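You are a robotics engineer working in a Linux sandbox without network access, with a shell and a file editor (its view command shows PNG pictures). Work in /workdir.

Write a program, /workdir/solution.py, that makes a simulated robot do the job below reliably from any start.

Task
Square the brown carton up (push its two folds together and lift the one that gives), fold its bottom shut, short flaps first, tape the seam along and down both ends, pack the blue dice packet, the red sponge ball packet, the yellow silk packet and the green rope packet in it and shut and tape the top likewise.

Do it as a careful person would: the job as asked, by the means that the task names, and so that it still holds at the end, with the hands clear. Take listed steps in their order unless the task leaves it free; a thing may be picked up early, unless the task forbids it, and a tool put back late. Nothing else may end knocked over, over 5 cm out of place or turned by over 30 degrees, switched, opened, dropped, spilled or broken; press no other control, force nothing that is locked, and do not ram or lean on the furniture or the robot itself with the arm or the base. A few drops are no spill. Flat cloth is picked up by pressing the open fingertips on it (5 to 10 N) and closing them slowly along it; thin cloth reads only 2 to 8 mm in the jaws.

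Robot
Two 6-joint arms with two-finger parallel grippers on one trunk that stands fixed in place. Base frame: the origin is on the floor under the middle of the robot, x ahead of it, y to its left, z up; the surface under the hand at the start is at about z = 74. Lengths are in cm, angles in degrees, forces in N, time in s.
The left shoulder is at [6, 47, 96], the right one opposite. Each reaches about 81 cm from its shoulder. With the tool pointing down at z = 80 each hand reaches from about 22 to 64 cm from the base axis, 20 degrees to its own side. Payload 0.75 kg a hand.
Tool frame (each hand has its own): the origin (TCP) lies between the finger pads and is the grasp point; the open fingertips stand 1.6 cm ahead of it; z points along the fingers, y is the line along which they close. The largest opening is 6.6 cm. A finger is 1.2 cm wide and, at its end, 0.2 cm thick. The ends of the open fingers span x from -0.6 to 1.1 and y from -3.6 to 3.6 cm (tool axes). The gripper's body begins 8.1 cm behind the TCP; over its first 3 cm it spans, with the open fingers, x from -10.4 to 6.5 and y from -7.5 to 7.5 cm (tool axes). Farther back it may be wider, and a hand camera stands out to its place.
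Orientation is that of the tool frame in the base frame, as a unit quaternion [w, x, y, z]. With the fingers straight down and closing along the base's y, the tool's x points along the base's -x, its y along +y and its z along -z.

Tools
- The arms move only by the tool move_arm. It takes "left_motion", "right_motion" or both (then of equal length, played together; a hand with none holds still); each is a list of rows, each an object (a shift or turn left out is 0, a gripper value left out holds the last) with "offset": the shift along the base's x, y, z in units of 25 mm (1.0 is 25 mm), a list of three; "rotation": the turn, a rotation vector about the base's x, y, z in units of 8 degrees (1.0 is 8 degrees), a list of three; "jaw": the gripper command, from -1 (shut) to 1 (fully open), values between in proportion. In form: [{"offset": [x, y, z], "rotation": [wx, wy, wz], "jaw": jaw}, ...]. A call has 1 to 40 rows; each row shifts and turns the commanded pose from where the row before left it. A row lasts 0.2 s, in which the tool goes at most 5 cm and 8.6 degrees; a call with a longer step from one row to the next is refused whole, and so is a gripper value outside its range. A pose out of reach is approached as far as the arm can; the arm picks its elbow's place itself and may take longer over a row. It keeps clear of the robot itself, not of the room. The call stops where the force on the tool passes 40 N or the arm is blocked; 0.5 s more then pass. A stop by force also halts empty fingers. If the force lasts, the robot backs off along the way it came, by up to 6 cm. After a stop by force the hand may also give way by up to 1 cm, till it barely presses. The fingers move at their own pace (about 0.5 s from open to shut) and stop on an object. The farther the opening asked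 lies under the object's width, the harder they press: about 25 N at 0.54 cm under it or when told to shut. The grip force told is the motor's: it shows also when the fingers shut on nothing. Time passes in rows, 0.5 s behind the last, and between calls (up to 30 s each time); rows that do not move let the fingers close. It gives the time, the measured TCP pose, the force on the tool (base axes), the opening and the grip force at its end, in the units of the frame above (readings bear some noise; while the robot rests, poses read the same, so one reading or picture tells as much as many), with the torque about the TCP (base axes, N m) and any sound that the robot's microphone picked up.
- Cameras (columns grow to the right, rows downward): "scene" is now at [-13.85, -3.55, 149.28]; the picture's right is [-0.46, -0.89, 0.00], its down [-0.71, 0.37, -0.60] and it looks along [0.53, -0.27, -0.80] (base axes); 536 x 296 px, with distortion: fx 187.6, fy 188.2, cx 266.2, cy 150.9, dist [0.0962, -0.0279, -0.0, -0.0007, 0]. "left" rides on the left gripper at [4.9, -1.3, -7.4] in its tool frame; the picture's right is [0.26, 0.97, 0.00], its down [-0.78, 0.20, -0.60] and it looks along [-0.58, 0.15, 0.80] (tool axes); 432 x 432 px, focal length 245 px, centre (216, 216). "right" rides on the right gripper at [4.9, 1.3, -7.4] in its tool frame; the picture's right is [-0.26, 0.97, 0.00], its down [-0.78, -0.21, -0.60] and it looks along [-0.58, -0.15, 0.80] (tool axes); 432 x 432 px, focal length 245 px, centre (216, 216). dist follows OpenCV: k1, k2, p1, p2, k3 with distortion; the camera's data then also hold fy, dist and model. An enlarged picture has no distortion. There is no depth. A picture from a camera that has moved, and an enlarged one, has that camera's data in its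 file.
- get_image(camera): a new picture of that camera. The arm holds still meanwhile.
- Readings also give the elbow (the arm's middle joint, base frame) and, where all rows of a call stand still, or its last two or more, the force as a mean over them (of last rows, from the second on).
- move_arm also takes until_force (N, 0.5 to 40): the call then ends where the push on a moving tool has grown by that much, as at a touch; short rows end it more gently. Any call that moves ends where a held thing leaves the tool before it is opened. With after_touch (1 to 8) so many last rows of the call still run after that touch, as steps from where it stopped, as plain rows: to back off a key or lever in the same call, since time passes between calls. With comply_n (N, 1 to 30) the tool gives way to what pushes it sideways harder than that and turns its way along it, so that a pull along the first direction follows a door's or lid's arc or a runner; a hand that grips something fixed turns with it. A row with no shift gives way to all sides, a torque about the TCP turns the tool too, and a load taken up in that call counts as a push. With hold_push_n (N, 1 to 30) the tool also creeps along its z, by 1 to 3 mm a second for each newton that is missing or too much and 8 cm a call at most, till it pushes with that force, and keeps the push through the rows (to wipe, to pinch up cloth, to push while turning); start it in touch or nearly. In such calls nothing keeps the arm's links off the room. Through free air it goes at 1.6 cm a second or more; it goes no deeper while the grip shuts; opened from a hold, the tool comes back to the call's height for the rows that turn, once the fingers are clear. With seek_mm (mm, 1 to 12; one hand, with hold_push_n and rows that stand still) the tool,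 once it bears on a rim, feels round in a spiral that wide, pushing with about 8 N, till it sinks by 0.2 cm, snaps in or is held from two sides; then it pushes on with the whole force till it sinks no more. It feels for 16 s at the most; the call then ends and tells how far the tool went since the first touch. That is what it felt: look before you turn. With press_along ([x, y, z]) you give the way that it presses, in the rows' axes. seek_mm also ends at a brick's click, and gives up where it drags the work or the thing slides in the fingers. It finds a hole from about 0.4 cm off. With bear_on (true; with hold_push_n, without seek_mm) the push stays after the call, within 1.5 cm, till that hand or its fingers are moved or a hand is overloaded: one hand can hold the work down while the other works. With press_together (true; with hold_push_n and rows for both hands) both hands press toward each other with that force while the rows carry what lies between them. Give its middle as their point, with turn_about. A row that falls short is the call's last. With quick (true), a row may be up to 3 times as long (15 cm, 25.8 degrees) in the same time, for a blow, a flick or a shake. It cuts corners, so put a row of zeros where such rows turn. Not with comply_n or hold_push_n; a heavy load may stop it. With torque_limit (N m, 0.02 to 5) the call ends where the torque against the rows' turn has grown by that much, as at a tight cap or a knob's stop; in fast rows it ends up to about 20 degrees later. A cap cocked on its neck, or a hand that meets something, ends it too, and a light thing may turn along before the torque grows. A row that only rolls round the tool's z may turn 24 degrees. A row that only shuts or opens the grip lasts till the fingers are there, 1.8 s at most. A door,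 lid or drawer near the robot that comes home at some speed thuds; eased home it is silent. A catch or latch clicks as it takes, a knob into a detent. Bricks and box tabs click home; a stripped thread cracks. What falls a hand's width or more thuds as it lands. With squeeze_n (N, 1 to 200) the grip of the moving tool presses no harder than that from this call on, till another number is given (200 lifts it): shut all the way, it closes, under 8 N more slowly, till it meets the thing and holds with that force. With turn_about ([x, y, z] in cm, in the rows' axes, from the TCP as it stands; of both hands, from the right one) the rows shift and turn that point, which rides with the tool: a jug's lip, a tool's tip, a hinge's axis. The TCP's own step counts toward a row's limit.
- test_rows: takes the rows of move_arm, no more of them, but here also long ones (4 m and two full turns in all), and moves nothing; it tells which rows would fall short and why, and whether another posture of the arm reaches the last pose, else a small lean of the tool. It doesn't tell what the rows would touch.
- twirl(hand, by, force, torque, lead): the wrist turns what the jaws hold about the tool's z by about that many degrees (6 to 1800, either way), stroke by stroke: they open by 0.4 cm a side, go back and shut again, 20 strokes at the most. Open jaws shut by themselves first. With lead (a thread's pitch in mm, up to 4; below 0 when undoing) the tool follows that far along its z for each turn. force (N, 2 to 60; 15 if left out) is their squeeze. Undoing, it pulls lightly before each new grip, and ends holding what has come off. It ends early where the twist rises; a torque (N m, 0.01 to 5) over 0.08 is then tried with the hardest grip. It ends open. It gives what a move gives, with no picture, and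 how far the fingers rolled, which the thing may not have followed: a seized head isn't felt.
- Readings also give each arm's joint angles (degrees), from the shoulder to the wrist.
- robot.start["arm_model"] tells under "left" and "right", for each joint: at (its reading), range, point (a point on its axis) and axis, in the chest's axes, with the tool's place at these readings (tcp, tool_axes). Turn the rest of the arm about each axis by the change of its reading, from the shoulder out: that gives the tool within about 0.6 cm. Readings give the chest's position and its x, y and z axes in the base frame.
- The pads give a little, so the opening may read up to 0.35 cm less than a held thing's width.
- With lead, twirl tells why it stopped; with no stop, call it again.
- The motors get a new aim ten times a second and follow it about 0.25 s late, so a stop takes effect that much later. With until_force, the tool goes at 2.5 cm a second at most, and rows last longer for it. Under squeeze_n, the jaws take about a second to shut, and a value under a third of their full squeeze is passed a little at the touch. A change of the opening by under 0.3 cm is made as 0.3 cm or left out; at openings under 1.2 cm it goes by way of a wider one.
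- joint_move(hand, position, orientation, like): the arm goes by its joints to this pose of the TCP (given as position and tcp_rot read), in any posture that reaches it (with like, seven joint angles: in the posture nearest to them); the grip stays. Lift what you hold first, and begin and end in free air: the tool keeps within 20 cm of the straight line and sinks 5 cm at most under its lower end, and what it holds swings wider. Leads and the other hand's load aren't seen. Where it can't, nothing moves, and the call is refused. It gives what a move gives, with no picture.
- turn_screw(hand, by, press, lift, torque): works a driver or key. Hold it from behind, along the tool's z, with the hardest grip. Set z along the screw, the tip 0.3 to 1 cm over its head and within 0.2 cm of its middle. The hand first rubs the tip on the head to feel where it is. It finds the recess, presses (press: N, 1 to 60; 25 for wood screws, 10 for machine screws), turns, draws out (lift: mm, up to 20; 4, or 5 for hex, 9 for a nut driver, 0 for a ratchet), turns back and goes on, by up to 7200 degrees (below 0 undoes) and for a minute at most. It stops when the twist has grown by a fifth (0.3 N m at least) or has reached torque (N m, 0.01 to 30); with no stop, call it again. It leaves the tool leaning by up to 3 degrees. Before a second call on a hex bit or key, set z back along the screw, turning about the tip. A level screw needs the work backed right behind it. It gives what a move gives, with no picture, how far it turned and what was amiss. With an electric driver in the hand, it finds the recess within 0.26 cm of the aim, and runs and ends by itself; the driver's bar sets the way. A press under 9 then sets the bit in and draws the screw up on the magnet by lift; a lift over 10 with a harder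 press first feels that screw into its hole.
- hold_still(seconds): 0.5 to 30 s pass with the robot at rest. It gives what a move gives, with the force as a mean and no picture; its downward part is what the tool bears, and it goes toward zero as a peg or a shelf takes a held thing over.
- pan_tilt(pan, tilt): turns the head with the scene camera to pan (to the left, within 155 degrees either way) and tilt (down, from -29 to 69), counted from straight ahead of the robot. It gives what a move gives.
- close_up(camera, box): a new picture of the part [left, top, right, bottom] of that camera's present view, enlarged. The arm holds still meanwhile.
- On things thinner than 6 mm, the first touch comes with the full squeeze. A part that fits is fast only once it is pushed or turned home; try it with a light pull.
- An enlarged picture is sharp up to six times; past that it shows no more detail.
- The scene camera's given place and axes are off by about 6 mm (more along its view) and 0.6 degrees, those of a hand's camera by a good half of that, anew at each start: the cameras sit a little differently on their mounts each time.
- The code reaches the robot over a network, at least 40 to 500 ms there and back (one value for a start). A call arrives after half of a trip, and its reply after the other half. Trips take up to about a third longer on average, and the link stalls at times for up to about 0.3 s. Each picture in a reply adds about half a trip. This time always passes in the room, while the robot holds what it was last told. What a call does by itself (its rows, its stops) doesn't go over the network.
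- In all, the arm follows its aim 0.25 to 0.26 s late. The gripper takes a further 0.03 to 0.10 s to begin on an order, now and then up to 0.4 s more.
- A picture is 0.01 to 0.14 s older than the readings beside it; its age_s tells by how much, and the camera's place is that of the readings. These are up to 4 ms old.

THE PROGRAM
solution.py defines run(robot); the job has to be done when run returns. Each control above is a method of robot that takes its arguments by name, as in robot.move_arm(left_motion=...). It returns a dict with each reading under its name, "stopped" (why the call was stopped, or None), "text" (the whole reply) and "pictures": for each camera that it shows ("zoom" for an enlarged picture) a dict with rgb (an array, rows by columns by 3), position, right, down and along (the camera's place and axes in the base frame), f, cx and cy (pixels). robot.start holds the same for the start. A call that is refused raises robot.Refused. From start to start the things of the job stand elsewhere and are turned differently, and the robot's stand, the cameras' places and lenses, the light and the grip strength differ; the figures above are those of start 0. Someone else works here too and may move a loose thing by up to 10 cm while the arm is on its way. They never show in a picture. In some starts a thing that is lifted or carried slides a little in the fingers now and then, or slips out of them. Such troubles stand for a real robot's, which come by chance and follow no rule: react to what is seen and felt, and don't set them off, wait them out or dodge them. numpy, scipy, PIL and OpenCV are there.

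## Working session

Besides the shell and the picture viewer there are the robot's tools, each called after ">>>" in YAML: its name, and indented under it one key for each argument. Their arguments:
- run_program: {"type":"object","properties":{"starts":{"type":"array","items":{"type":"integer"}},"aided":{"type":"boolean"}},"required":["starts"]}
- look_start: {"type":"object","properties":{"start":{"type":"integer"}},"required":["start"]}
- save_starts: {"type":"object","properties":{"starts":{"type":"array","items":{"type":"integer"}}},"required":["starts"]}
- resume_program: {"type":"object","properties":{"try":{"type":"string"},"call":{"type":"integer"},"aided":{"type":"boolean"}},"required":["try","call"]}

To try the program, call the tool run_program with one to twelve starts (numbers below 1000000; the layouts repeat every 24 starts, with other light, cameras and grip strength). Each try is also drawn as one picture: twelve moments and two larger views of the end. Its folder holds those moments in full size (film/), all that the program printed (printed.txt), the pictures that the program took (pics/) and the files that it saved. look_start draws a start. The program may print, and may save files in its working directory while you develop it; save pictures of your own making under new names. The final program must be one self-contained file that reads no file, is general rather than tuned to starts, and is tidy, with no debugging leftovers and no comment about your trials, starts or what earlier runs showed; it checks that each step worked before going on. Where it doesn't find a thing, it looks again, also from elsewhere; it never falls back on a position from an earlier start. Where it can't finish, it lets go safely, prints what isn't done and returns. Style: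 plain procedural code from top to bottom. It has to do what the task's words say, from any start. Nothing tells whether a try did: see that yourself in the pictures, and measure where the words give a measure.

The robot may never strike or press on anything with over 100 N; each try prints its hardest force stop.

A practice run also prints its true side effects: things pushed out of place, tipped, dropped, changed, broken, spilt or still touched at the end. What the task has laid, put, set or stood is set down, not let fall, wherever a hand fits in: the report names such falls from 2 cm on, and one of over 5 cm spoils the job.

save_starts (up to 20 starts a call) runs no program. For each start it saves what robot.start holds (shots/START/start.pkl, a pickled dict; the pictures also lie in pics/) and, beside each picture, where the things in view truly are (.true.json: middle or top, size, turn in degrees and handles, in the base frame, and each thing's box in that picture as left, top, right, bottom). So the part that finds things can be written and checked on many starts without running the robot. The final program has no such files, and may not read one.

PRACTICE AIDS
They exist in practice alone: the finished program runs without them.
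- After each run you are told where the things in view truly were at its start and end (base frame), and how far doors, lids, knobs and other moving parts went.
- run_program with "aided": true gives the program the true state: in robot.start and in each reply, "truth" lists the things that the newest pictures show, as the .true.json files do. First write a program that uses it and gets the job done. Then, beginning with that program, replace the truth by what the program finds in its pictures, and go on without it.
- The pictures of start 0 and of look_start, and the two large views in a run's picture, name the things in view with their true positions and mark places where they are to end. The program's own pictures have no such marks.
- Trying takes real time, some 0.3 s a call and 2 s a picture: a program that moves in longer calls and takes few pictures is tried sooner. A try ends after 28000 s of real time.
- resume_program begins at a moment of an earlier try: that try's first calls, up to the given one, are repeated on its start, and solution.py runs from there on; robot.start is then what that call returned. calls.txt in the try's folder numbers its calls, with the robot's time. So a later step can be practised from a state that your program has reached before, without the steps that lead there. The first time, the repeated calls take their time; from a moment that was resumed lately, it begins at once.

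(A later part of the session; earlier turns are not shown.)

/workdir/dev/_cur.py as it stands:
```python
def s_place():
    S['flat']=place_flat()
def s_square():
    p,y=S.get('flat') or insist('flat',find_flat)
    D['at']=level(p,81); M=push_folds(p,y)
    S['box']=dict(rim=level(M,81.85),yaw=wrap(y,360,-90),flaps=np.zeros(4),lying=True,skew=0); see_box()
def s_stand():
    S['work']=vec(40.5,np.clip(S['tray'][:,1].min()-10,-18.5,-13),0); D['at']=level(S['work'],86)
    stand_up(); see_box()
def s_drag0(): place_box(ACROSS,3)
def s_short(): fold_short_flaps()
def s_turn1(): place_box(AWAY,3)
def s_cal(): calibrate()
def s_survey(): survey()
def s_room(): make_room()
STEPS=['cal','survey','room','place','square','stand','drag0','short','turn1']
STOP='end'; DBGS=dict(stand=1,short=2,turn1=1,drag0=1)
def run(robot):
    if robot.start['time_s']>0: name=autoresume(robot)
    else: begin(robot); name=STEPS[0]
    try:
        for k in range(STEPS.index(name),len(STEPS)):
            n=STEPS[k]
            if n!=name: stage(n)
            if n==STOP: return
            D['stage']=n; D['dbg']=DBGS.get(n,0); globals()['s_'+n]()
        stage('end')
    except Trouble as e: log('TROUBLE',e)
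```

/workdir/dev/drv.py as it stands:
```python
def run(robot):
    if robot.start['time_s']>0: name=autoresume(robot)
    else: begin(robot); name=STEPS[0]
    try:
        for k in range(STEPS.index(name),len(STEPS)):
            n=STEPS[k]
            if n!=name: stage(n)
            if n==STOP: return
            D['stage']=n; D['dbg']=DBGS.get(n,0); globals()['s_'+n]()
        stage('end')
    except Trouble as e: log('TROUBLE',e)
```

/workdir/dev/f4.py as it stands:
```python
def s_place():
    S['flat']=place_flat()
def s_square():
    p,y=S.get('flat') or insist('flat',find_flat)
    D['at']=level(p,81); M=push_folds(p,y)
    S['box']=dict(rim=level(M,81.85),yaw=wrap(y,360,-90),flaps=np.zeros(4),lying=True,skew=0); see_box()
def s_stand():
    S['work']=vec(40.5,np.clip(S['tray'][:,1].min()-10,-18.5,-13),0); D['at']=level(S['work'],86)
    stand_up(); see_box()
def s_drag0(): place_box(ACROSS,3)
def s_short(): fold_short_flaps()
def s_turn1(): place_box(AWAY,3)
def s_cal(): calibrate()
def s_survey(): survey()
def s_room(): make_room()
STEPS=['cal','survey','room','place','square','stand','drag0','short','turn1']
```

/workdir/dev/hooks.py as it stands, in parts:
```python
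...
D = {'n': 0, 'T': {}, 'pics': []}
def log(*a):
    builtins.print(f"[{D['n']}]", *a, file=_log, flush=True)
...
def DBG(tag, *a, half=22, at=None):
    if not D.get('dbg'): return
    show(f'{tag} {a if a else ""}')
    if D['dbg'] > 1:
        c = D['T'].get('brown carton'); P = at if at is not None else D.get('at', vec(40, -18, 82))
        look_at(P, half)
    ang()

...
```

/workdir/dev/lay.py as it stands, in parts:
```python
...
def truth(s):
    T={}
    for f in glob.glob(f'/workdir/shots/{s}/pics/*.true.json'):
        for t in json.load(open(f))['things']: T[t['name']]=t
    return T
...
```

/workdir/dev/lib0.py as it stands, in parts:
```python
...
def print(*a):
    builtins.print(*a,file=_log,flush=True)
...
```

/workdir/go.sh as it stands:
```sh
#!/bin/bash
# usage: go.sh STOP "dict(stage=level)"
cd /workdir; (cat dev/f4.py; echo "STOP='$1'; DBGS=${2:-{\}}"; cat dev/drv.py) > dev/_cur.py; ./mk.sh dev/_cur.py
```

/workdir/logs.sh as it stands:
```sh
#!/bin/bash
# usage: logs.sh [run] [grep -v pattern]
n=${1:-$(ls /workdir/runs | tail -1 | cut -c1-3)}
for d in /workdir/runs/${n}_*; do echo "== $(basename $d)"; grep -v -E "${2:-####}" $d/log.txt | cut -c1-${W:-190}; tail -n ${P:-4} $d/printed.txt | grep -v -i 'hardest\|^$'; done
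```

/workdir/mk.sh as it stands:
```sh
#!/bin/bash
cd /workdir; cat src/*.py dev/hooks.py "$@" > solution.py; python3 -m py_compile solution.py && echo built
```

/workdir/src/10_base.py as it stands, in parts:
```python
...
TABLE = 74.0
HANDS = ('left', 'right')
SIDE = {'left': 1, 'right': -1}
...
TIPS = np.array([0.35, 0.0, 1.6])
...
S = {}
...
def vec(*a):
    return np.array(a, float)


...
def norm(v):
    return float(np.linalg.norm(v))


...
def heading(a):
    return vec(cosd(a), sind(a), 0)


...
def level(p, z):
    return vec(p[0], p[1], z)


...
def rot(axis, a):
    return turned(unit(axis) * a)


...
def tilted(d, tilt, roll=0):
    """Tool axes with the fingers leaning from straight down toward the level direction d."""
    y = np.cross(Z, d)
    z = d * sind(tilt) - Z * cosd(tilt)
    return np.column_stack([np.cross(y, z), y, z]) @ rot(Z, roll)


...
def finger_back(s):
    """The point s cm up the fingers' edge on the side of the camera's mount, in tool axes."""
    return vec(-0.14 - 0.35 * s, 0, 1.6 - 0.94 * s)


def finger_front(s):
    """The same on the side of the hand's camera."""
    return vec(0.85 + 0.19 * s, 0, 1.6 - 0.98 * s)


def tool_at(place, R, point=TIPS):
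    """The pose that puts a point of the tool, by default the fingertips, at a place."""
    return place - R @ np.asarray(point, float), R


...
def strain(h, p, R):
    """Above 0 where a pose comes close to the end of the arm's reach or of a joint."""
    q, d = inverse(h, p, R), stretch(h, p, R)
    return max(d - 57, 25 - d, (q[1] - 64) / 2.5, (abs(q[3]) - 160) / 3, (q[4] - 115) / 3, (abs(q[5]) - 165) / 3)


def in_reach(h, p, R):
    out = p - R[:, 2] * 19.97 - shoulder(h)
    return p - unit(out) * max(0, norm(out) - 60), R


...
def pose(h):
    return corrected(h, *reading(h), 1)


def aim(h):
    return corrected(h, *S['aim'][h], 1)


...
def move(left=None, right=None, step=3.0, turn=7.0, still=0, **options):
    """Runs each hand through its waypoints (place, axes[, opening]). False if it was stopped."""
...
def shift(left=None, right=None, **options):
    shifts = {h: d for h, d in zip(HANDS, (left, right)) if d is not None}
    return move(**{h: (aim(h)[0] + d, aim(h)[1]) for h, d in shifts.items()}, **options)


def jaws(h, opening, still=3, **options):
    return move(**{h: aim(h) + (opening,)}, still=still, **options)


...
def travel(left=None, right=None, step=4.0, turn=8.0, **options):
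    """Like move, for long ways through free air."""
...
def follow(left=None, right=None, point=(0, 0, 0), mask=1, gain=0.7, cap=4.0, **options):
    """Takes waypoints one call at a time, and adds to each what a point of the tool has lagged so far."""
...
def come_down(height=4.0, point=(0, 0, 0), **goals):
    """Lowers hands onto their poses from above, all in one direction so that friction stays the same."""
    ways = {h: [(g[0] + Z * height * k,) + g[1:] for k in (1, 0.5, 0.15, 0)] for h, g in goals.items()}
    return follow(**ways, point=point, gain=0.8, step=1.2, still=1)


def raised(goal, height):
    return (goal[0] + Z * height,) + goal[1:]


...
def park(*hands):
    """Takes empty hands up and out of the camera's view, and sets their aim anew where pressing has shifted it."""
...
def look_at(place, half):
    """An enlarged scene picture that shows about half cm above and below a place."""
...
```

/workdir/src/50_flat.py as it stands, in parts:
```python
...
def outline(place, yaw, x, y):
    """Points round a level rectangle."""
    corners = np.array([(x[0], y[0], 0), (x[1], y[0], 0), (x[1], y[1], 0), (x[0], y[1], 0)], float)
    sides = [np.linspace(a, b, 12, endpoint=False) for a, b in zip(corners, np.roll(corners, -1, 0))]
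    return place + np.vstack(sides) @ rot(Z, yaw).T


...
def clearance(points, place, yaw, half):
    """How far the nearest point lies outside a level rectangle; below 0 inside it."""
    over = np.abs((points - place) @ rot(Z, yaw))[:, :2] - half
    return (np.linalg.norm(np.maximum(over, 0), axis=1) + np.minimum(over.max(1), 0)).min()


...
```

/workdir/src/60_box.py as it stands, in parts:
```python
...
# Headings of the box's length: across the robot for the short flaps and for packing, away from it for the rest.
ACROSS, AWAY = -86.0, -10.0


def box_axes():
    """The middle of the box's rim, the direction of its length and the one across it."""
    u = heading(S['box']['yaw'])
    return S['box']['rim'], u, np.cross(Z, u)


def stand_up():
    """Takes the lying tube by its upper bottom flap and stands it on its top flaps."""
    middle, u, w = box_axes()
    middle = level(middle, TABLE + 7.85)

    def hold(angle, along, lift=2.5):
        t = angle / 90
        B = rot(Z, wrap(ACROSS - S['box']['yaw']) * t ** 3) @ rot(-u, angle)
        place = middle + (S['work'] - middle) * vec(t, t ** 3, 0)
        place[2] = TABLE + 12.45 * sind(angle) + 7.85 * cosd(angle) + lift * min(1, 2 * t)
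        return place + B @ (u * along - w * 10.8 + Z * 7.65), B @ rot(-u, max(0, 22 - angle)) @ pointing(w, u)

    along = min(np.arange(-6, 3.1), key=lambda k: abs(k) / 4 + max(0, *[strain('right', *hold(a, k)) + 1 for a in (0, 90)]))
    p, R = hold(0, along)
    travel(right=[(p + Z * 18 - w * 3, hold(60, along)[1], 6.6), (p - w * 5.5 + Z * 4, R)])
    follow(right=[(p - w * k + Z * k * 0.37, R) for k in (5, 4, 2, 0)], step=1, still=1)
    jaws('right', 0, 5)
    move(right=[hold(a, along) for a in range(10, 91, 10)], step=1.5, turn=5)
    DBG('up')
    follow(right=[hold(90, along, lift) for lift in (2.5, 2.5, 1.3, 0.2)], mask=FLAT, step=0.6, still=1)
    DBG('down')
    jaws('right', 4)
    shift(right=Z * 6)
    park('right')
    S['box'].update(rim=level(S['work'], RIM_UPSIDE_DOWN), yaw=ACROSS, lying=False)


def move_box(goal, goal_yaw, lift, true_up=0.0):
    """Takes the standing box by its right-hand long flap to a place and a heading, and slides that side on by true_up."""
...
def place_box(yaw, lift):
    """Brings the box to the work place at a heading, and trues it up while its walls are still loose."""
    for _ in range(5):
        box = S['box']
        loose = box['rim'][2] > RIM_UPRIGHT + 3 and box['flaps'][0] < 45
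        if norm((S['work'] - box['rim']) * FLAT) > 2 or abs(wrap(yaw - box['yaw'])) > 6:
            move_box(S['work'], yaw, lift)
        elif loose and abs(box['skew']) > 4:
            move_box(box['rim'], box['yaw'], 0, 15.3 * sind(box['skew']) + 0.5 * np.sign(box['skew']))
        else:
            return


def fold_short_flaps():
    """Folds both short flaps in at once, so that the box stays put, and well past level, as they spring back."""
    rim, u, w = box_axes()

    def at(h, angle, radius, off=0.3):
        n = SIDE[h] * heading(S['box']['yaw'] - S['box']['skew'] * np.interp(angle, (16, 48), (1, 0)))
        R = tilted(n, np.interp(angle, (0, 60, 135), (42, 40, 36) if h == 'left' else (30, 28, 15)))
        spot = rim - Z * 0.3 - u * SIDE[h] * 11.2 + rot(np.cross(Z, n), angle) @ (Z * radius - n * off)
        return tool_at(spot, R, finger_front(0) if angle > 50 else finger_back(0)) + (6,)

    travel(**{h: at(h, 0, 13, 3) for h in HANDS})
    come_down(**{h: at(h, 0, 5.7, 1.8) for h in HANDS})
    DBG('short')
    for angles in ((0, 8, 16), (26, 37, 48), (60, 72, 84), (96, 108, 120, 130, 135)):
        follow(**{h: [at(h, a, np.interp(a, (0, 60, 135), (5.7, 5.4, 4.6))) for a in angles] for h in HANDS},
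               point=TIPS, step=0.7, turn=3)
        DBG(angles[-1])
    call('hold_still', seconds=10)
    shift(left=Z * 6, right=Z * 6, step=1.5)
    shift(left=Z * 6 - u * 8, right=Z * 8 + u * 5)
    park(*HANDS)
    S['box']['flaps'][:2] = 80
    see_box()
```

```bash
cd /workdir && W=230 ./logs.sh 065 NONE | tail -32; python3 - <<'E'
import sys; sys.path.insert(0,'dev')
from lay import *
for s in (9,12,14):
    T=truth(s); print(s,[(n[:6],t['centre'][:2],t['yaw']) for n,t in T.items() if 'packet' in n or 'tray' in n])
E
grep -h -i "tray" runs/055_start9/printed.txt | head; ls runs/065_start9 | head -30
```

```text
[143]      A bbf=-2 btf=0 bw=94 fbf=0 ftf=0 lbf=0 ltf=-0 lw=86 rbf=-0 rtf=0 rw=86 [33.4, -18.3, 87.9] -86.0 89
[147] down  t=250.9 | l p[ 27.1  49.4 104.9] e[ 0.1 -0.6  0.9] a1.5 F[ 4.1  0.  -0.4] g6.61 | r p[ 48.8 -18.8  98.1] e[ 1.4 -1.4  0.7] a1.8 F[ 9.  -0.1 16.4] g0.25
[147]      A bbf=-0 btf=1 bw=94 fbf=0 ftf=0 lbf=0 ltf=-0 lw=86 rbf=-0 rtf=0 rw=86 [33.9, -18.2, 87.4] -87.0 90
[151] box [ 41.6 -18.6  91.6] -87 [-0.   0.   0.   0.2] skew 5 tilt 90 z 87.3
[151] #### ck drag0 t=258.1
[158] trued  t=271.2 | l p[ 27.1  49.4 105. ] e[ 0.1 -0.6  1. ] a1.5 F[ 1.   0.1 -0.6] g6.61 | r p[ 33.8 -19.5  97.8] e[ 0.1  0.4 -0.5] a1.9 F[ 9.4 11.6  4.2] g0.25
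[158]      A bbf=0 btf=1 bw=94 fbf=2 ftf=1 lbf=0 ltf=-0 lw=86 rbf=-0 rtf=0 rw=86 [34.1, -19.6, 87.2] -86.0 90
[163] box [ 41.8 -19.4  91.6] -86 [-0.   0.   0.   1.5] skew 4 tilt 90 z 87.1
[170] trued  t=292.0 | l p[ 27.1  49.4 105. ] e[ 0.1 -0.6  1. ] a1.5 F[ 1.5  0.1 -0.2] g6.61 | r p[ 33.9 -20.4  97.7] e[ 0.1  0.6 -0.4] a1.6 F[7.6 9.2 2.6] g0.25
[170]      A bbf=0 btf=1 bw=93 fbf=2 ftf=1 lbf=0 ltf=-1 lw=87 rbf=-0 rtf=0 rw=87 [34.1, -20.3, 87.1] -86.0 90
[175] box [ 41.8 -20.1  91.6] -86 [-0.   0.   0.   1.5] skew 3 tilt 90 z 87.1
[189] carried  t=318.5 | l p[ 27.1  49.4 105. ] e[ 0.1 -0.6  1. ] a1.4 F[-0.6  0.3 -0.1] g6.61 | r p[ 32.8 -18.6  97.9] e[0.2 0.1 0.1] a1.1 F[1.  2.  4.8] g0.25
[189]      A bbf=0 btf=1 bw=93 fbf=2 ftf=1 lbf=0 ltf=-1 lw=87 rbf=-0 rtf=0 rw=87 [33.2, -18.6, 87.2] -86.0 89
[194] box [ 40.2 -18.   91.6] -86 [-0.   0.   0.   1.3] skew 3 tilt 86 z 87.3
[194] #### ck short t=325.8
[199] short  t=335.6 | l p[39.4 -3.8 98.1] e[ 0.4 -0.3  0.8] a1.5 F[ 3.2 -2.2  4.9] g5.99 | r p[ 41.1 -31.8  98.3] e[ 0.4 -0.1 -0.1] a0.8 F[ 1.8 -0.2  5.5] g5.99
[200]      A bbf=0 btf=1 bw=93 fbf=1 ftf=1 lbf=0 ltf=-1 lw=87 rbf=-0 rtf=0 rw=87 [32.6, -18.1, 86.8] -86.0 86
[203] 16  t=339.2 | l p[40.4 -6.4 97.9] e[1.6 0.7 0.3] a1.4 F[-13.7  19.2  -2.6] g5.99 | r p[ 41.4 -29.5  98.1] e[ 0.4 -1.2 -0.4] a1.5 F[-7.5 -7.   1.1] g5.99
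[204]      A bbf=0 btf=1 bw=94 fbf=1 ftf=1 lbf=11 ltf=-1 lw=86 rbf=12 rtf=0 rw=86 [32.7, -18.2, 86.9] -85.0 87
[207] 48  t=343.3 | l p[40.6 -9.3 96.7] e[3.3 1.4 1.2] a2.4 F[-8.4 20.3  4.6] g5.91 | r p[ 40.8 -25.8  96.7] e[ 0.9 -1.5 -0.2] a3.0 F[ -8.8 -10.    1.1] g6.02
[208]      A bbf=-7 btf=-3 bw=96 fbf=-3 ftf=1 lbf=48 ltf=-1 lw=84 rbf=61 rtf=0 rw=84 [32.1, -18.5, 86.8] -84.0 86
[211] 84  t=348.1 | l p[ 38.9 -12.3  94.3] e[ 1.7 -0.   1.8] a1.0 F[ 4.7 -2.9 10.6] g5.99 | r p[ 40.4 -22.8  94.2] e[ 0.6 -0.3  0.2] a1.2 F[ 1.9 -0.9  6.2] g5.99
[212]      A bbf=6 btf=-3 bw=93 fbf=-1 ftf=1 lbf=95 ltf=-1 lw=87 rbf=90 rtf=0 rw=87 [32.1, -19.6, 87.1] -84.0 89
[216]   STOP row 2 (right hand):  at 43 N  move follow
[216] 135  t=353.4 | l p[ 39.  -11.7  92.4] e[0. 0. 0.] a0.0 F[-0.3 -0.3  2.3] g5.99 | r p[ 41.5 -23.7  92.8] e[0. 0. 0.] a0.0 F[-3.6 -1.7 -0.5] g5.99
[217]      A bbf=5 btf=-0 bw=93 fbf=-1 ftf=1 lbf=121 ltf=-1 lw=87 rbf=104 rtf=0 rw=87 [32.7, -19.7, 87.3] -84.0 90
[222] box [ 39.5 -18.5  91.6] -85 [61.1 70.6  0.7 -1.4] skew 2 tilt 85 z 87.3
[222] #### ck turn1 t=371.8
[236] carried  t=393.4 | l p[ 27.1  49.9 104.7] e[ 0.1 -0.1  0.7] a0.7 F[3.4 0.5 0.3] g6.61 | r p[ 39.  -26.1  98.3] e[0.2 0.  0.5] a1.2 F[1.2 0.5 4.3] g0.25
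[236]      A bbf=1 btf=-0 bw=92 fbf=-1 ftf=0 lbf=70 ltf=-1 lw=88 rbf=61 rtf=0 rw=88 [39.0, -26.4, 87.4] -11.0 91
[241] box [ 40.4 -18.9  91.6] -11 [60.8 70.3  0.7 -0.7] skew 3 tilt 90 z 86.6
[241] #### ck end t=401.2
9 [('blue d', [61.9, 8.3], 106.0), ('red sp', [56.8, 1.5], 101.0), ('yellow', [49.2, 4.8], 105.0), ('green ', [44.1, -0.5], 100.0)]
12 [('blue d', [40.1, 4.6], -84.0), ('red sp', [46.3, 10.5], -89.0), ('yellow', [53.2, 5.8], -85.0), ('green ', [59.1, 10.1], -90.0)]
14 [('blue d', [42.2, 15.7], -102.0), ('red sp', [49.9, 19.4], -107.0), ('yellow', [55.0, 12.8], -103.0), ('green ', [62.0, 15.1], -108.0)]
calls.txt
ck_drag0.pkl
ck_end.pkl
ck_short.pkl
ck_turn1.pkl
film
film.png
log.txt
p0151.pkl
p0163.pkl
p0175.pkl
p0194.pkl
p0200.pkl
p0204.pkl
p0208.pkl
p0212.pkl
p0217.pkl
p0222.pkl
p0241.pkl
pics
printed.txt
solution.py
```

```bash
cd /workdir && python3 - <<'E'
import re
s=open('src/10_base.py').read()
s=s.replace('''def in_reach(h, p, R):''','''def easiest(h, options, poses):
    """The first option whose poses lie well within a hand's reach, or else the one nearest to that."""
    return min(options, key=lambda option: max(0, *[strain(h, *w[:2]) for w in poses(option)]))


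def in_reach(h, p, R):''')
open('src/10_base.py','w').write(s)
s=open('src/60_box.py').read()
s=s.replace('''def stand_up():''','''def work_place(yaw):
    """Where the box stands clear of the tray and as near as can be to the middle of both hands' reach."""
    def cost(p):
        faults = [2.5 - clearance(S['tray'], p, yaw, BOX_HALF),
                  S['edge'] - outline(p, yaw, (-11.4, 11.4), (-7.8, 7.8))[:, 0].min()]
        return np.maximum(faults, 0).sum() + 0.05 * norm(p - vec(40.5, -13.5, 0))

    return min((vec(x, y, 0) for x in np.arange(38, 44, 0.5) for y in np.arange(-26, -12, 0.5)), key=cost)


def stand_up():''')
s=s.replace('''ACROSS, AWAY = -86.0, -10.0
''','''ACROSS, AWAY = -86.0, -10.0
BOX_HALF = vec(11.4, 7.8)
''')
s=s.replace('''    middle = level(middle, TABLE + 7.85)
''','''    middle, goal = level(middle, TABLE + 7.85), work_place(ACROSS)
''').replace("(S['work'] - middle)","(goal - middle)").replace("rim=level(S['work'], RIM","rim=level(goal, RIM")
s=s.replace('''    for _ in range(5):
        box = S['box']
''','''    goal = work_place(yaw)
    for _ in range(5):
        box = S['box']
''').replace("(S['work'] - box['rim'])","(goal - box['rim'])").replace("move_box(S['work'], yaw","move_box(goal, yaw")
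i=s.index('def fold_short_flaps')
s=s[:i]+'''def fold_short_flaps():
    """Folds both short flaps in at once, so that the box stays put."""
    rim, u, w = box_axes()

    def at(h, tilt, angle, radius, off=0.3):
        n = SIDE[h] * heading(S['box']['yaw'] - S['box']['skew'] * np.interp(angle, (16, 48), (1, 0)))
        spot = rim - Z * 0.3 - u * SIDE[h] * 11.2 + rot(np.cross(Z, n), angle) @ (Z * radius - n * off)
        return tool_at(spot, tilted(n, tilt), finger_front(0) if angle > 50 else finger_back(0)) + (6,)

    tilts = {h: easiest(h, range(41, 54, 2), lambda t: [at(h, t, 112, 4.2)]) for h in HANDS}
    travel(**{h: at(h, tilts[h], 0, 13, 3) for h in HANDS})
    come_down(**{h: at(h, tilts[h], 0, 5.7, 1.8) for h in HANDS})
    DBG('short', tilts)
    for angles in ((0, 8, 16), (26, 37, 48), (60, 72, 84), (98, 112)):
        follow(**{h: [at(h, tilts[h], a, np.interp(a, (0, 60, 90), (5.7, 4.6, 4.2))) for a in angles] for h in HANDS},
               point=TIPS, step=0.7, turn=3)
        DBG(angles[-1])
    shift(left=Z * 6, right=Z * 6, step=1.5)
    shift(left=Z * 6 - u * 8, right=Z * 8 + u * 5)
    park(*HANDS)
    S['box']['flaps'][:2] = 65
    see_box()


def tuck(end, opening):
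    """Bends a short flap far down between the jaws, so that it springs back no higher than level."""
    rim, u, w = box_axes()

    def at(inside, height, jaw):
        return tool_at(rim + u * end * (11.2 - inside) + Z * height, tilted(w, 10)) + (jaw,)

    travel(right=at(1.5, 10, 6.6))
    come_down(right=at(1.5, 3, 6.6), point=TIPS)
    follow(right=[at(1.5, z, 6.6) for z in (0, -2.5, -3.6)], point=TIPS, step=0.8)
    DBG('in')
    move(right=raised((aim('right')[0] + u * end * (1.7 - opening / 2), aim('right')[1], opening), 0), step=0.3, still=6)
    DBG('tucked')
    jaws('right', 5.5)
    shift(right=Z * 14, step=1.5)


def fold_long_flaps():
    """Folds both long flaps in at once and leaves the left hand holding them down."""
    rim, u, w = box_axes()
    axes = {'left': tilted(heading(-78), 52), 'right': tilted(w, 48)}

    def at(h, inside, height):
        return tool_at(rim + u + w * SIDE[h] * (7.6 - inside) + Z * (height + 0.2), axes[h]) + (0,)

    def both(*points):
        return {h: [at(h, *p) for p in points] for h in HANDS}

    out = -2.5 + 5 * np.tan(np.radians(min(0, *S['box']['flaps'][2:])))
    travel(**both((out - 1.5, 11)))
    come_down(**{h: at(h, out, 5) for h in HANDS}, point=TIPS)
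    DBG('long')
    for points in ([(x, 5) for x in np.arange(out + 1.5, -0.5, 1.2)] + [(0, 5), (0.8, 5), (1.6, 5)],
                   [(2.4, 4.9), (3.1, 4.5), (3.7, 3.8)], [(4.2, 3), (4.5, 2), (4.5, 1), (4.5, 0.2), (4.5, -0.3)]):
        follow(**both(*points), point=TIPS, gain=0.6, step=0.7)
        DBG(points[-1])
    shift(left=Z * 4 + w * 1.5, step=1)
    shift(left=Z * 4)

    def hold(height):
        return tool_at(rim - u * 4.5 + Z * (height + 0.2), tilted(heading(-62), 50), finger_front(0)) + (6.6,)

    travel(left=hold(9))
    follow(left=[hold(z) for z in (7, 6, 5, 4, 3, 2, 1, 0.3)], point=TIPS, gain=0.6, step=0.6)
    shift(left=-Z * 2, step=0.4, still=2)
    DBG('held')
    shift(right=Z * 4 - w, step=1)
    shift(right=Z * 6 - w * 8)
    park('right')
    DBG('alone')
'''
open('src/60_box.py','w').write(s)
s=open('dev/f4.py').read()
s=s.replace("S['work']=vec(40.5,np.clip(S['tray'][:,1].min()-10,-18.5,-13),0); D['at']=level(S['work'],86)","D['at']=level(work_place(ACROSS),86)")
s=s.replace("STEPS=[","""def s_tuck():
    for e in (1,-1): tuck(e,1.0)
    park('right'); see_box()
def s_long(): fold_long_flaps()
STEPS=[""").replace("'turn1']","'turn1','tuck','long']")
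open('dev/f4.py','w').write(s)
E
./go.sh tuck "dict(short=1)"
```

```text
built
```

>>> run_program:
  starts: [21,4,7]
  aided: true

```text
start 21: the program ran to its end; ended at 539 s after 356 calls; force stops 0; side effects: none; picture: runs/066_start21/film.png
truly, at the start (base frame, cm): brown carton middle [37.4, -4.2, 74.2], turned -88.0 degrees; blue dice packet middle [34.2, 18.6, 76.0], turned -86.0 degrees; brown carton inside top [33.0, -4.3, 81.8], turned -88.0 degrees; red sponge ball packet middle [40.6, 24.2, 76.5], turned -91.0 degrees; yellow silk packet middle [47.3, 19.4, 75.8], turned -87.0 degrees; green rope packet middle [53.5, 23.5, 76.3], turned -92.0 degrees; brown carton left bottom flap middle [28.8, -1.0, 74.8], turned to 0.0 degrees (shut 90.0, open 0.0); brown carton front bottom flap middle [28.5, -4.5, 74.2], turned to 0.0 degrees (shut 90.0, open 0.0); stock tray middle [43.7, 21.3, 74.6], turned -89.0 degrees; brown carton left wall middle [37.3, -0.7, 74.8], turned to 2.0 degrees (shut 90.0, open 0.0); brown carton back bottom flap middle [29.1, -19.5, 75.1], turned to 0.0 degrees (shut 90.0, open 0.0); brown carton back wall middle [38.0, -19.2, 75.1], turned to 178.0 degrees (shut 90.0, open 0.0); brown carton left top flap middle [45.8, -0.4, 74.8], turned to 0.0 degrees (shut 90.0, open 0.0); brown carton front top flap middle [46.3, -3.9, 74.2], turned to 0.0 degrees (shut 90.0, open 0.0); brown carton back top flap middle [46.8, -18.8, 75.1], turned to 0.0 degrees (shut 90.0, open 0.0); red tape gun middle [44.3, -37.6, 76.9], turned 12.0 degrees
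truly, at the end (base frame, cm): brown carton middle [39.9, -1.8, 74.2], turned -91.0 degrees; blue dice packet middle [34.2, 18.6, 76.0], turned -86.0 degrees; brown carton inside top [35.5, -1.8, 81.8], turned -91.0 degrees; red sponge ball packet middle [40.6, 24.2, 76.5], turned -91.0 degrees; yellow silk packet middle [47.3, 19.4, 75.8], turned -87.0 degrees; green rope packet middle [53.5, 23.5, 76.3], turned -92.0 degrees; red tape gun middle [44.8, -41.4, 76.9], turned 29.0 degrees; red t-shirt middle [59.4, 52.6, 79.0], its own corners (two of the hem, then the upper outer ends) [[55.1, 42.8, 74.6], [56.9, 46.0, 74.5], [63.4, 43.0, 77.4], [61.9, 43.0, 74.8]], the middle of its top edge [61.6, 58.4, 82.3], 12% lying open; brown carton right bottom flap middle [31.3, -20.2, 74.5], turned to 0.6 degrees (shut 90.0, open 0.0); washing basket middle [60.0, 53.0, 78.2], turned 180.0 degrees; brown carton right wall middle [39.8, -20.3, 74.4], turned to 2.0 degrees (shut 90.0, open 0.0); stock tray middle [43.7, 21.3, 74.6], turned -89.0 degrees; brown carton back bottom flap middle [30.9, -16.7, 75.1], turned to -0.3 degrees (shut 90.0, open 0.0)
truly, parts that move: brown carton left bottom flap turns from 90 (shut) to 0 (open) degrees: 0 at the start, 0 to 0.1 on the way, 0.1 at the end; brown carton front bottom flap turns from 90 (shut) to 0 (open) degrees: 0 at the start, 0 to 0.3 on the way, 0.3 at the end; brown carton left wall turns from 90 (shut) to 0 (open) degrees: 2 at the start, 2 to 2 on the way, 2 at the end; brown carton back bottom flap turns from 90 (shut) to 0 (open) degrees: 0 at the start, -0.3 to 0 on the way, -0.3 at the end; brown carton back wall turns from 90 (shut) to 0 (open) degrees: 178 at the start, 178 to 178 on the way, 178 at the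 end; brown carton left top flap turns from 90 (shut) to 0 (open) degrees: 0 at the start, -0.2 to 0 on the way, -0.1 at the end; brown carton front top flap turns from 90 (shut) to 0 (open) degrees: 0 at the start, 0 to 0.6 on the way, 0.5 at the end; brown carton back top flap turns from 90 (shut) to 0 (open) degrees: 0 at the start, -0.6 to 0 on the way, -0.6 at the end

start 4: the program ran to its end; ended at 750 s after 424 calls; force stops 1, the hardest at 40 N; side effects: none; picture: runs/066_start4/film.png
truly, at the start (base frame, cm): blue dice packet middle [50.9, 4.5, 76.0], turned 3.0 degrees; brown carton inside top [34.7, -18.7, 81.8], turned -8.0 degrees; red sponge ball packet middle [45.3, 11.0, 76.5], turned -2.0 degrees; yellow silk packet middle [50.3, 17.6, 75.8], turned 2.0 degrees; green rope packet middle [46.2, 23.8, 76.3], turned -3.0 degrees; brown carton left bottom flap middle [30.7, -22.3, 74.8], turned to 0.0 degrees (shut 90.0, open 0.0); brown carton front bottom flap middle [34.1, -23.1, 74.2], turned to 0.0 degrees (shut 90.0, open 0.0); brown carton left wall middle [31.8, -13.9, 74.8], turned to 2.0 degrees (shut 90.0, open 0.0); brown carton back bottom flap middle [49.0, -25.1, 75.1], turned to 0.0 degrees (shut 90.0, open 0.0); brown carton back wall middle [50.2, -16.3, 75.1], turned to 178.0 degrees (shut 90.0, open 0.0); brown carton left top flap middle [33.0, -5.4, 74.8], turned to 0.0 degrees (shut 90.0, open 0.0); brown carton front top flap middle [36.5, -5.5, 74.2], turned to 0.0 degrees (shut 90.0, open 0.0); brown carton back top flap middle [51.3, -7.5, 75.1], turned to 0.0 degrees (shut 90.0, open 0.0); red tape gun middle [44.4, -43.8, 76.9], turned 17.0 degrees; stock tray middle [48.3, 14.0,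 74.6], turned 0.0 degrees; carton leaflet middle [74.7, -12.8, 87.3], turned -89.0 degrees
truly, at the end (base frame, cm): brown carton middle [34.9, -14.4, 74.2], turned -93.0 degrees; blue dice packet middle [50.9, 4.5, 76.0], turned 3.0 degrees; brown carton inside top [30.5, -14.1, 81.8], turned -93.0 degrees; red sponge ball packet middle [45.3, 11.0, 76.5], turned -2.0 degrees; yellow silk packet middle [50.3, 17.6, 75.8], turned 2.0 degrees; green rope packet middle [46.2, 23.8, 76.3], turned -3.0 degrees; red tape gun middle [44.5, -51.4, 76.9], turned 18.0 degrees; brown carton right bottom flap middle [25.4, -32.3, 74.4], turned to 0.0 degrees (shut 90.0, open 0.0); brown carton right wall middle [33.9, -32.8, 74.4], turned to 2.0 degrees (shut 90.0, open 0.0); brown carton back bottom flap middle [25.2, -28.8, 75.1], turned to 0.3 degrees (shut 90.0, open 0.0); brown carton back wall middle [34.1, -29.3, 75.1], turned to 178.0 degrees (shut 90.0, open 0.0); brown carton back top flap middle [43.0, -29.8, 75.1], turned to 0.3 degrees (shut 90.0, open 0.0); red t-shirt middle [59.4, 42.7, 79.0], its own corners (two of the hem, then the upper outer ends) [[55.1, 32.8, 74.6], [56.9, 36.0, 74.5], [63.4, 33.0, 77.4], [61.9, 33.0, 74.8]], the middle of its top edge [61.6, 48.5, 82.3], 12% lying open; washing basket middle [60.0, 43.0, 78.2], turned -180.0 degrees
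truly, parts that move: brown carton left bottom flap turns from 90 (shut) to 0 (open) degrees: 0 at the start, 0 to 0 on the way, 0 at the end; brown carton front bottom flap turns from 90 (shut) to 0 (open) degrees: 0 at the start, 0 to 0.1 on the way, 0.1 at the end; brown carton left wall turns from 90 (shut) to 0 (open) degrees: 2 at the start, 2 to 2 on the way, 2 at the end; brown carton back bottom flap turns from 90 (shut) to 0 (open) degrees: 0 at the start, 0 to 0.3 on the way, 0.3 at the end; brown carton back wall turns from 90 (shut) to 0 (open) degrees: 178 at the start, 178 to 178 on the way, 178 at the end; brown carton left top flap turns from 90 (shut) to 0 (open) degrees: 0 at the start, -0.2 to 0 on the way, -0.2 at the end; brown carton front top flap turns from 90 (shut) to 0 (open) degrees: 0 at the start, 0 to 0.7 on the way, 0.5 at the end; brown carton back top flap turns from 90 (shut) to 0 (open) degrees: 0 at the start, 0 to 0.3 on the way, 0.3 at the end

start 7: the program ran to its end; ended at 518 s after 319 calls; force stops 1, the hardest at 40 N; side effects: none; picture: runs/066_start7/film.png
truly, at the start (base frame, cm): brown carton middle [43.0, -17.0, 74.2], turned -90.0 degrees; blue dice packet middle [58.5, 12.1, 76.0], turned 92.0 degrees; brown carton inside top [38.5, -17.0, 81.8], turned -90.0 degrees; red sponge ball packet middle [51.8, 6.7, 76.5], turned 87.0 degrees; yellow silk packet middle [45.3, 11.9, 75.8], turned 91.0 degrees; green rope packet middle [39.0, 8.1, 76.3], turned 86.0 degrees; stock tray middle [48.9, 9.8, 74.6], turned 89.0 degrees; brown carton front bottom flap middle [34.1, -17.0, 74.2], turned to 0.0 degrees (shut 90.0, open 0.0); brown carton left bottom flap middle [34.5,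 -13.5, 74.8], turned to 0.0 degrees (shut 90.0, open 0.0); brown carton back bottom flap middle [34.1, -32.0, 75.1], turned to 0.0 degrees (shut 90.0, open 0.0); brown carton left wall middle [43.0, -13.5, 74.8], turned to 2.0 degrees (shut 90.0, open 0.0); brown carton back wall middle [43.0, -32.0, 75.1], turned to 178.0 degrees (shut 90.0, open 0.0); brown carton left top flap middle [51.5, -13.5, 74.8], turned to 0.0 degrees (shut 90.0, open 0.0); brown carton front top flap middle [51.9, -17.0, 74.2], turned to 0.0 degrees (shut 90.0, open 0.0); brown carton back top flap middle [51.9, -32.0, 75.1], turned to 0.0 degrees (shut 90.0, open 0.0)
truly, at the end (base frame, cm): brown carton middle [45.1, -14.5, 74.2], turned -95.0 degrees; blue dice packet middle [58.5, 12.1, 76.0], turned 92.0 degrees; brown carton inside top [40.6, -14.1, 81.8], turned -95.0 degrees; red sponge ball packet middle [51.8, 6.7, 76.5], turned 87.0 degrees; yellow silk packet middle [46.0, 13.2, 75.8], turned 92.0 degrees; green rope packet middle [39.1, 8.1, 76.3], turned 86.0 degrees; brown carton right bottom flap middle [34.9, -32.2, 74.4], turned to 0.0 degrees (shut 90.0, open 0.0); brown carton back bottom flap middle [34.9, -28.7, 75.1], turned to 0.3 degrees (shut 90.0, open 0.0); red tape gun middle [51.0, -53.0, 76.9], turned 10.0 degrees; brown carton right wall middle [43.4, -33.0, 74.4], turned to 2.0 degrees (shut 90.0, open 0.0); brown carton back wall middle [43.7, -29.5, 75.1], turned to 178.0 degrees (shut 90.0, open 0.0); brown carton back top flap middle [52.6, -30.3, 75.1], turned to 0.2 degrees (shut 90.0, open 0.0)
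truly, parts that move: brown carton front bottom flap turns from 90 (shut) to 0 (open) degrees: 0 at the start, 0 to 0.1 on the way, 0 at the end; brown carton left bottom flap turns from 90 (shut) to 0 (open) degrees: 0 at the start, 0 to 0.1 on the way, 0.1 at the end; brown carton back bottom flap turns from 90 (shut) to 0 (open) degrees: 0 at the start, 0 to 0.3 on the way, 0.3 at the end; brown carton left wall turns from 90 (shut) to 0 (open) degrees: 2 at the start, 2 to 2.2 on the way, 2 at the end; brown carton back wall turns from 90 (shut) to 0 (open) degrees: 178 at the start, 177.8 to 178 on the way, 178 at the end; brown carton left top flap turns from 90 (shut) to 0 (open) degrees: 0 at the start, 0 to 0.2 on the way, 0.2 at the end; brown carton front top flap turns from 90 (shut) to 0 (open) degrees: 0 at the start, 0 to 0.1 on the way, 0.1 at the end; brown carton back top flap turns from 90 (shut) to 0 (open) degrees: 0 at the start, 0 to 0.2 on the way, 0.2 at the end
```

```bash
cd /workdir && for s in 21 4 7; do echo == $s; awk '/ck place/,/ck drag0/' runs/066_start$s/log.txt | cut -c1-200; done
```

```text
== 21
[86] #### ck place t=122.5
[88] flat [ 38.2 -11.4  74.7] 272 err [0.5 0.3] 0
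[102] flat [ 37.  -12.8  74.7] 272 err [0.6 0.2] 1
[102] #### ck square t=144.6
[109] touch left True tip z 74.30
[111] touch right True tip z 74.19
[124]   STOP row 5 (right hand): the arm was blocked; the commanded pose is now the measured move follow
[125]   >> heard: thud
[131] box [32.3 -1.7 81.8] -91 [0. 0. 0. 0.] skew 0 tilt 0 z 74.2
[131] #### ck stand t=204.2
[146] box [37.3 -9.2 91.6] -91 [ 0.   0.   0.  -0.3] skew -72 tilt 0 z 74.7
[146] #### ck drag0 t=234.6
== 4
[86] #### ck place t=142.8
[88] flat [ 43.3 -15.1  74.7] 353 err [0.6 0.3] 1
[110] flat [ 33.7 -23.3  74.7] 299 err [0.4 0.2] 0
[127] flat [ 33.6 -22.9  74.7] 282 err [0.5 0.2] 1
[142] flat [ 34.2 -22.8  74.7] 276 err [0.8 0.3] 0
[157] flat [ 34.5 -22.8  74.7] 272 err [1.1 0.3] 1
[171] flat [ 34.8 -22.8  74.7] 271 err [1.1 0.3] 0
[171] #### ck square t=295.1
[178] touch left True tip z 74.38
[180] touch right True tip z 74.33
[192]   STOP row 4 (left hand):  at 40 N  move follow
[199] box [ 34.5 -21.9  81.8] -93 [0. 0. 0. 0.] skew 87 tilt 0 z 74.7
[199] #### ck stand t=359.1
[214] box [ 34.5 -21.9  91.6] -93 [0.  0.  0.  0.3] skew -90 tilt 0 z 74.7
[214] #### ck drag0 t=391.6
== 7
[67] #### ck place t=101.5
[69] flat [ 42.8 -24.2  74.7] 271 err [-0.2  0.3] 1
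[69] #### ck square t=101.5
[76] touch left True tip z 73.49
[78] touch right True tip z 73.60
[90]   STOP row 6 (left hand):  at 40 N  move follow
[91]   >> heard: thud
[97] box [ 44.4 -22.   81.8] -95 [0. 0. 0. 0.] skew 87 tilt 0 z 74.7
[97] #### ck stand t=168.4
[112] box [ 44.4 -22.   91.6] -95 [0.  0.  0.  0.3] skew -90 tilt 0 z 74.7
[112] #### ck drag0 t=199.1
```

```bash
cd /workdir && cat >> dev/hooks.py <<'E'
_call1 = call
def call(name, **args):
    r = _call1(name, **args)
    if name == 'move_arm' and D.get('dbg') == 3 and min(pose(h)[0][2] for h in HANDS) < D.get('zmax', 97):
        look_at(D.get('at', vec(40, -18, 82)), D.get('half', 22))
        s = ''
        for h in HANDS:
            if h + '_motion' in args:
                p, R = pose(h); s += f" {h[0]}{p + R @ TIPS} F{np.round(vec(*S['reply'][h + '_wrist_force'])).astype(int)}"
        T = D['T']; o = [''.join(w[0] for w in n.split()[2:]) + f"={t['now']:.0f}" for n, t in sorted(T.items()) if 'now' in t and n in D['seen'] and abs(t['now']) > 3 and n.split()[2:] not in (['back', 'wall'],)]
        c = T.get('brown carton'); log(s, *o, c['centre'], c['yaw'], c['tilt'])
    return r
E
./go.sh stand "dict(square=3)"
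```

```text
built
```

>>> resume_program:
  try: "066_start7"
  call: 69
  aided: true

```text
start 7: the program ran to its end; ended at 176 s after 60 calls; force stops 1, the hardest at 40 N; side effects: none; picture: runs/067_start7/film.png
truly, at the start (base frame, cm): brown carton middle [43.0, -17.0, 74.2], turned -90.0 degrees; blue dice packet middle [58.5, 12.1, 76.0], turned 92.0 degrees; brown carton inside top [38.5, -17.0, 81.8], turned -90.0 degrees; red sponge ball packet middle [51.8, 6.7, 76.5], turned 87.0 degrees; yellow silk packet middle [45.3, 11.9, 75.8], turned 91.0 degrees; green rope packet middle [39.0, 8.1, 76.3], turned 86.0 degrees; stock tray middle [48.9, 9.8, 74.6], turned 89.0 degrees; brown carton front bottom flap middle [34.1, -17.0, 74.2], turned to 0.0 degrees (shut 90.0, open 0.0); brown carton left bottom flap middle [34.5, -13.5, 74.8], turned to 0.0 degrees (shut 90.0, open 0.0); brown carton back bottom flap middle [34.1, -32.0, 75.1], turned to 0.0 degrees (shut 90.0, open 0.0); brown carton left wall middle [43.0, -13.5, 74.8], turned to 2.0 degrees (shut 90.0, open 0.0); brown carton back wall middle [43.0, -32.0, 75.1], turned to 178.0 degrees (shut 90.0, open 0.0); brown carton left top flap middle [51.5, -13.5, 74.8], turned to 0.0 degrees (shut 90.0, open 0.0); brown carton front top flap middle [51.9, -17.0, 74.2], turned to 0.0 degrees (shut 90.0, open 0.0); brown carton back top flap middle [51.9, -32.0, 75.1], turned to 0.0 degrees (shut 90.0, open 0.0)
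truly, at the end (base frame, cm): brown carton middle [45.1, -14.8, 74.2], turned -94.0 degrees; blue dice packet middle [58.5, 12.1, 76.0], turned 92.0 degrees; brown carton inside top [40.7, -14.4, 81.8], turned -94.0 degrees; red sponge ball packet middle [51.8, 6.7, 76.5], turned 87.0 degrees; yellow silk packet middle [45.8, 12.9, 75.8], turned 92.0 degrees; green rope packet middle [39.0, 8.1, 76.3], turned 86.0 degrees; brown carton right bottom flap middle [35.3, -32.6, 74.4], turned to -0.0 degrees (shut 90.0, open 0.0); brown carton back bottom flap middle [35.1, -29.1, 75.1], turned to 0.3 degrees (shut 90.0, open 0.0); red tape gun middle [51.0, -53.0, 76.9], turned 10.0 degrees; brown carton back wall middle [44.0, -29.7, 75.1], turned to 178.0 degrees (shut 90.0, open 0.0); brown carton back top flap middle [52.9, -30.4, 75.1], turned to 0.3 degrees (shut 90.0, open 0.0)
truly, parts that move: brown carton front bottom flap turns from 90 (shut) to 0 (open) degrees: 0 at the start, 0 to 0.2 on the way, 0.1 at the end; brown carton left bottom flap turns from 90 (shut) to 0 (open) degrees: 0 at the start, 0 to 0.1 on the way, 0.1 at the end; brown carton back bottom flap turns from 90 (shut) to 0 (open) degrees: 0 at the start, 0 to 0.3 on the way, 0.3 at the end; brown carton left wall turns from 90 (shut) to 0 (open) degrees: 2 at the start, 2 to 2 on the way, 2 at the end; brown carton back wall turns from 90 (shut) to 0 (open) degrees: 178 at the start, 178 to 178 on the way, 178 at the end; brown carton left top flap turns from 90 (shut) to 0 (open) degrees: 0 at the start, 0 to 0.1 on the way, 0.1 at the end; brown carton front top flap turns from 90 (shut) to 0 (open) degrees: 0 at the start, 0 to 0.1 on the way, 0.1 at the end; brown carton back top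 flap turns from 90 (shut) to 0 (open) degrees: 0 at the start, 0 to 0.3 on the way, 0.3 at the end
```

```bash
cd /workdir && ./logs.sh "" NONE
```

```text
== 067_start7
[67] 066_start7 place 0.59
[69] flat [ 42.9 -24.2  74.7] 271 err [-0.1  0.3] 1
[69] #### ck square t=106.2
[71]  l[42.3 -3.8 85.6] F[-12  14   0] r[ 42.4 -44.8  86. ] F[-9  0  1] [43.0, -17.0, 74.2] -90.0 0
[73]  l[42.6 -4.  80. ] F[ 2 -3  4] r[ 43.  -44.9  80.2] F[2 0 5] [43.0, -17.0, 74.2] -90.0 0
[75]  l[42.5 -3.9 77.5] F[-6  9  3] r[ 43.  -44.9  77.8] F[ 3 -1  5] [43.0, -17.0, 74.2] -90.0 0
[77]  l[42.2 -4.1 75.9] F[-10  13   5] r[ 42.9 -44.9  76.1] F[-5  0  5] [43.0, -17.0, 74.2] -90.0 0
[79]  l[42.5 -4.4 75.8] F[-14  14   4] r[ 43.  -44.9  75.6] F[-9 -2  5] [43.0, -17.0, 74.2] -90.0 0
[81]  l[42.5 -4.4 73.5] F[-3  4  0] [43.0, -17.0, 74.2] -90.0 0
[83]  l[42.5 -4.6 73.6] F[ 0 -2 -1] [43.0, -17.0, 74.2] -90.0 0
[85]  l[42.5 -4.6 73.5] F[ 5 -5 -1] [43.0, -17.0, 74.2] -90.0 0
[85] touch left True tip z 73.45
[87]  r[ 43.2 -44.9  73.8] F[-3  0  1] [43.0, -17.0, 74.2] -90.0 0
[89]  r[ 43.3 -44.9  73.7] F[2 0 3] [43.0, -17.0, 74.2] -90.0 0
[89] touch right True tip z 73.61
[91]  l[42.5 -4.6 73.5] F[0 0 3] [43.0, -17.0, 74.2] -90.0 0
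[93]  l[42.8 -5.2 73.5] F[-13  15   4] [43.0, -17.0, 74.2] -90.0 0
[95]  l[42.8 -5.9 73.5] F[-13  17   6] [43.0, -17.2, 74.2] -90.0 0
[97]  r[ 43.2 -44.8  73.7] F[ 2 -4  5] [43.0, -17.3, 74.2] -90.0 0
[99]  r[ 43.3 -43.9  73.7] F[ 4 -3  1] [43.0, -17.3, 74.2] -90.0 0
[101]  r[ 43.3 -43.9  73.7] F[ 6 -6  1] [43.1, -17.2, 74.2] -90.0 0
[103]  r[ 43.3 -43.6  73.7] F[-1 -7 -1] [43.3, -17.0, 74.2] -91.0 0
[105]  r[ 43.3 -43.4  73.7] F[ -3 -11   1] [43.5, -16.8, 74.2] -91.0 0
[105] squeezed (np.float64(37.302474308085344),) t=140.4 | l p[43.8 -4.6 74.9] e[1.  0.7 0.5] a0.6 F[-7.2 12.1  7.9] g0.0 | r p[ 43.3 -43.2  75.3] e[ 0.1 -2.5 -0. ] a1.8 F[ -2.9 -11.2   1.2]
[106]      A bbf=0 btf=0 bw=178 fbf=0 ftf=0 lbf=0 ltf=0 lw=2 rbf=-0 [43.5, -16.7, 74.2] -91.0 0
[108]  r[ 43.1 -42.2  81.2] F[  0 -13  -6] [43.6, -16.3, 76.4] -92.0 12
[108] 40  t=145.3 | l p[44.1 -4.4 74.8] e[1.2 1.  0.4] a0.8 F[-8.2 15.   7.5] g0.0 | r p[ 43.2 -42.   82.9] e[-0.1 -3.1 -0.8] a2.7 F[ -0.1 -13.   -5.9] g6.6
[109]      A bbf=0 btf=0 bw=178 fbf=0 ftf=0 lbf=0 ltf=0 lw=2 rbf=-0 [43.6, -16.3, 76.4] -92.0 12
[111]  l[45.  -4.3 74.1] F[-13  21  -2] r[ 43.2 -41.1  82.6] F[  0 -10  -6] [44.5, -15.3, 77.3] -94.0 13
[113]  l[45.1 -4.1 74.3] F[ 24 -14 -17] r[ 43.4 -40.3  84.9] F[  1 -14  -3] [44.7, -15.0, 78.1] -94.0 16
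[114]   STOP row 6 (left hand):  at 40 N  call move
[115]  l[45.8 -3.3 75.3] F[-8  9  3] r[ 44.  -39.5  86.2] F[3 2 3] [45.1, -14.8, 74.2] -94.0 0
[115] 135 (37.24287009669434,) t=151.3 | l p[46.1 -2.2 76.4] e[0. 0. 0.] a0.0 F[-8.2  8.7  3.4] g0.0 | r p[ 44.  -39.3  87.8] e[0. 0. 0.] a0.0 F[3.3 1.7 2.8] g6.6
[116]      A bbf=0 btf=0 bw=178 fbf=0 ftf=0 lbf=0 ltf=0 lw=2 rbf=-0 [45.1, -14.8, 74.2] -94.0 0
[119]  l[43.7 -5.  75.4] F[-7  9  4] r[ 43.1 -33.9  89.3] F[11  4 -2] [45.1, -14.8, 74.2] -94.0 0
[119] back  t=166.9 | l p[44.  -4.1 76.7] e[ 0.2 -0.   0.4] a0.5 F[-6.9  8.7  4.2] g0.0 | r p[ 43.2 -33.7  90.9] e[ 0.  -0.2 -0.6] a0.7 F[11.1  3.5 -2.1] g6.6
[120]      A bbf=0 btf=0 bw=178 fbf=0 ftf=0 lbf=0 ltf=0 lw=2 rbf=-0 [45.1, -14.8, 74.2] -94.0 0
[122]  l[43.1 -2.7 74.9] F[ 14 -16  -9] r[ 43.1 -35.8  89.2] F[12  4  0] [45.1, -14.8, 74.2] -94.0 0
[124]  l[43.4  5.  87.3] F[ 12 -10  -4] [45.1, -14.8, 74.2] -94.0 0
[127] box [ 44.5 -22.2  81.8] -94 [0. 0. 0. 0.] skew 87 tilt 0 z 74.7
[127] #### ck stand t=175.7
```

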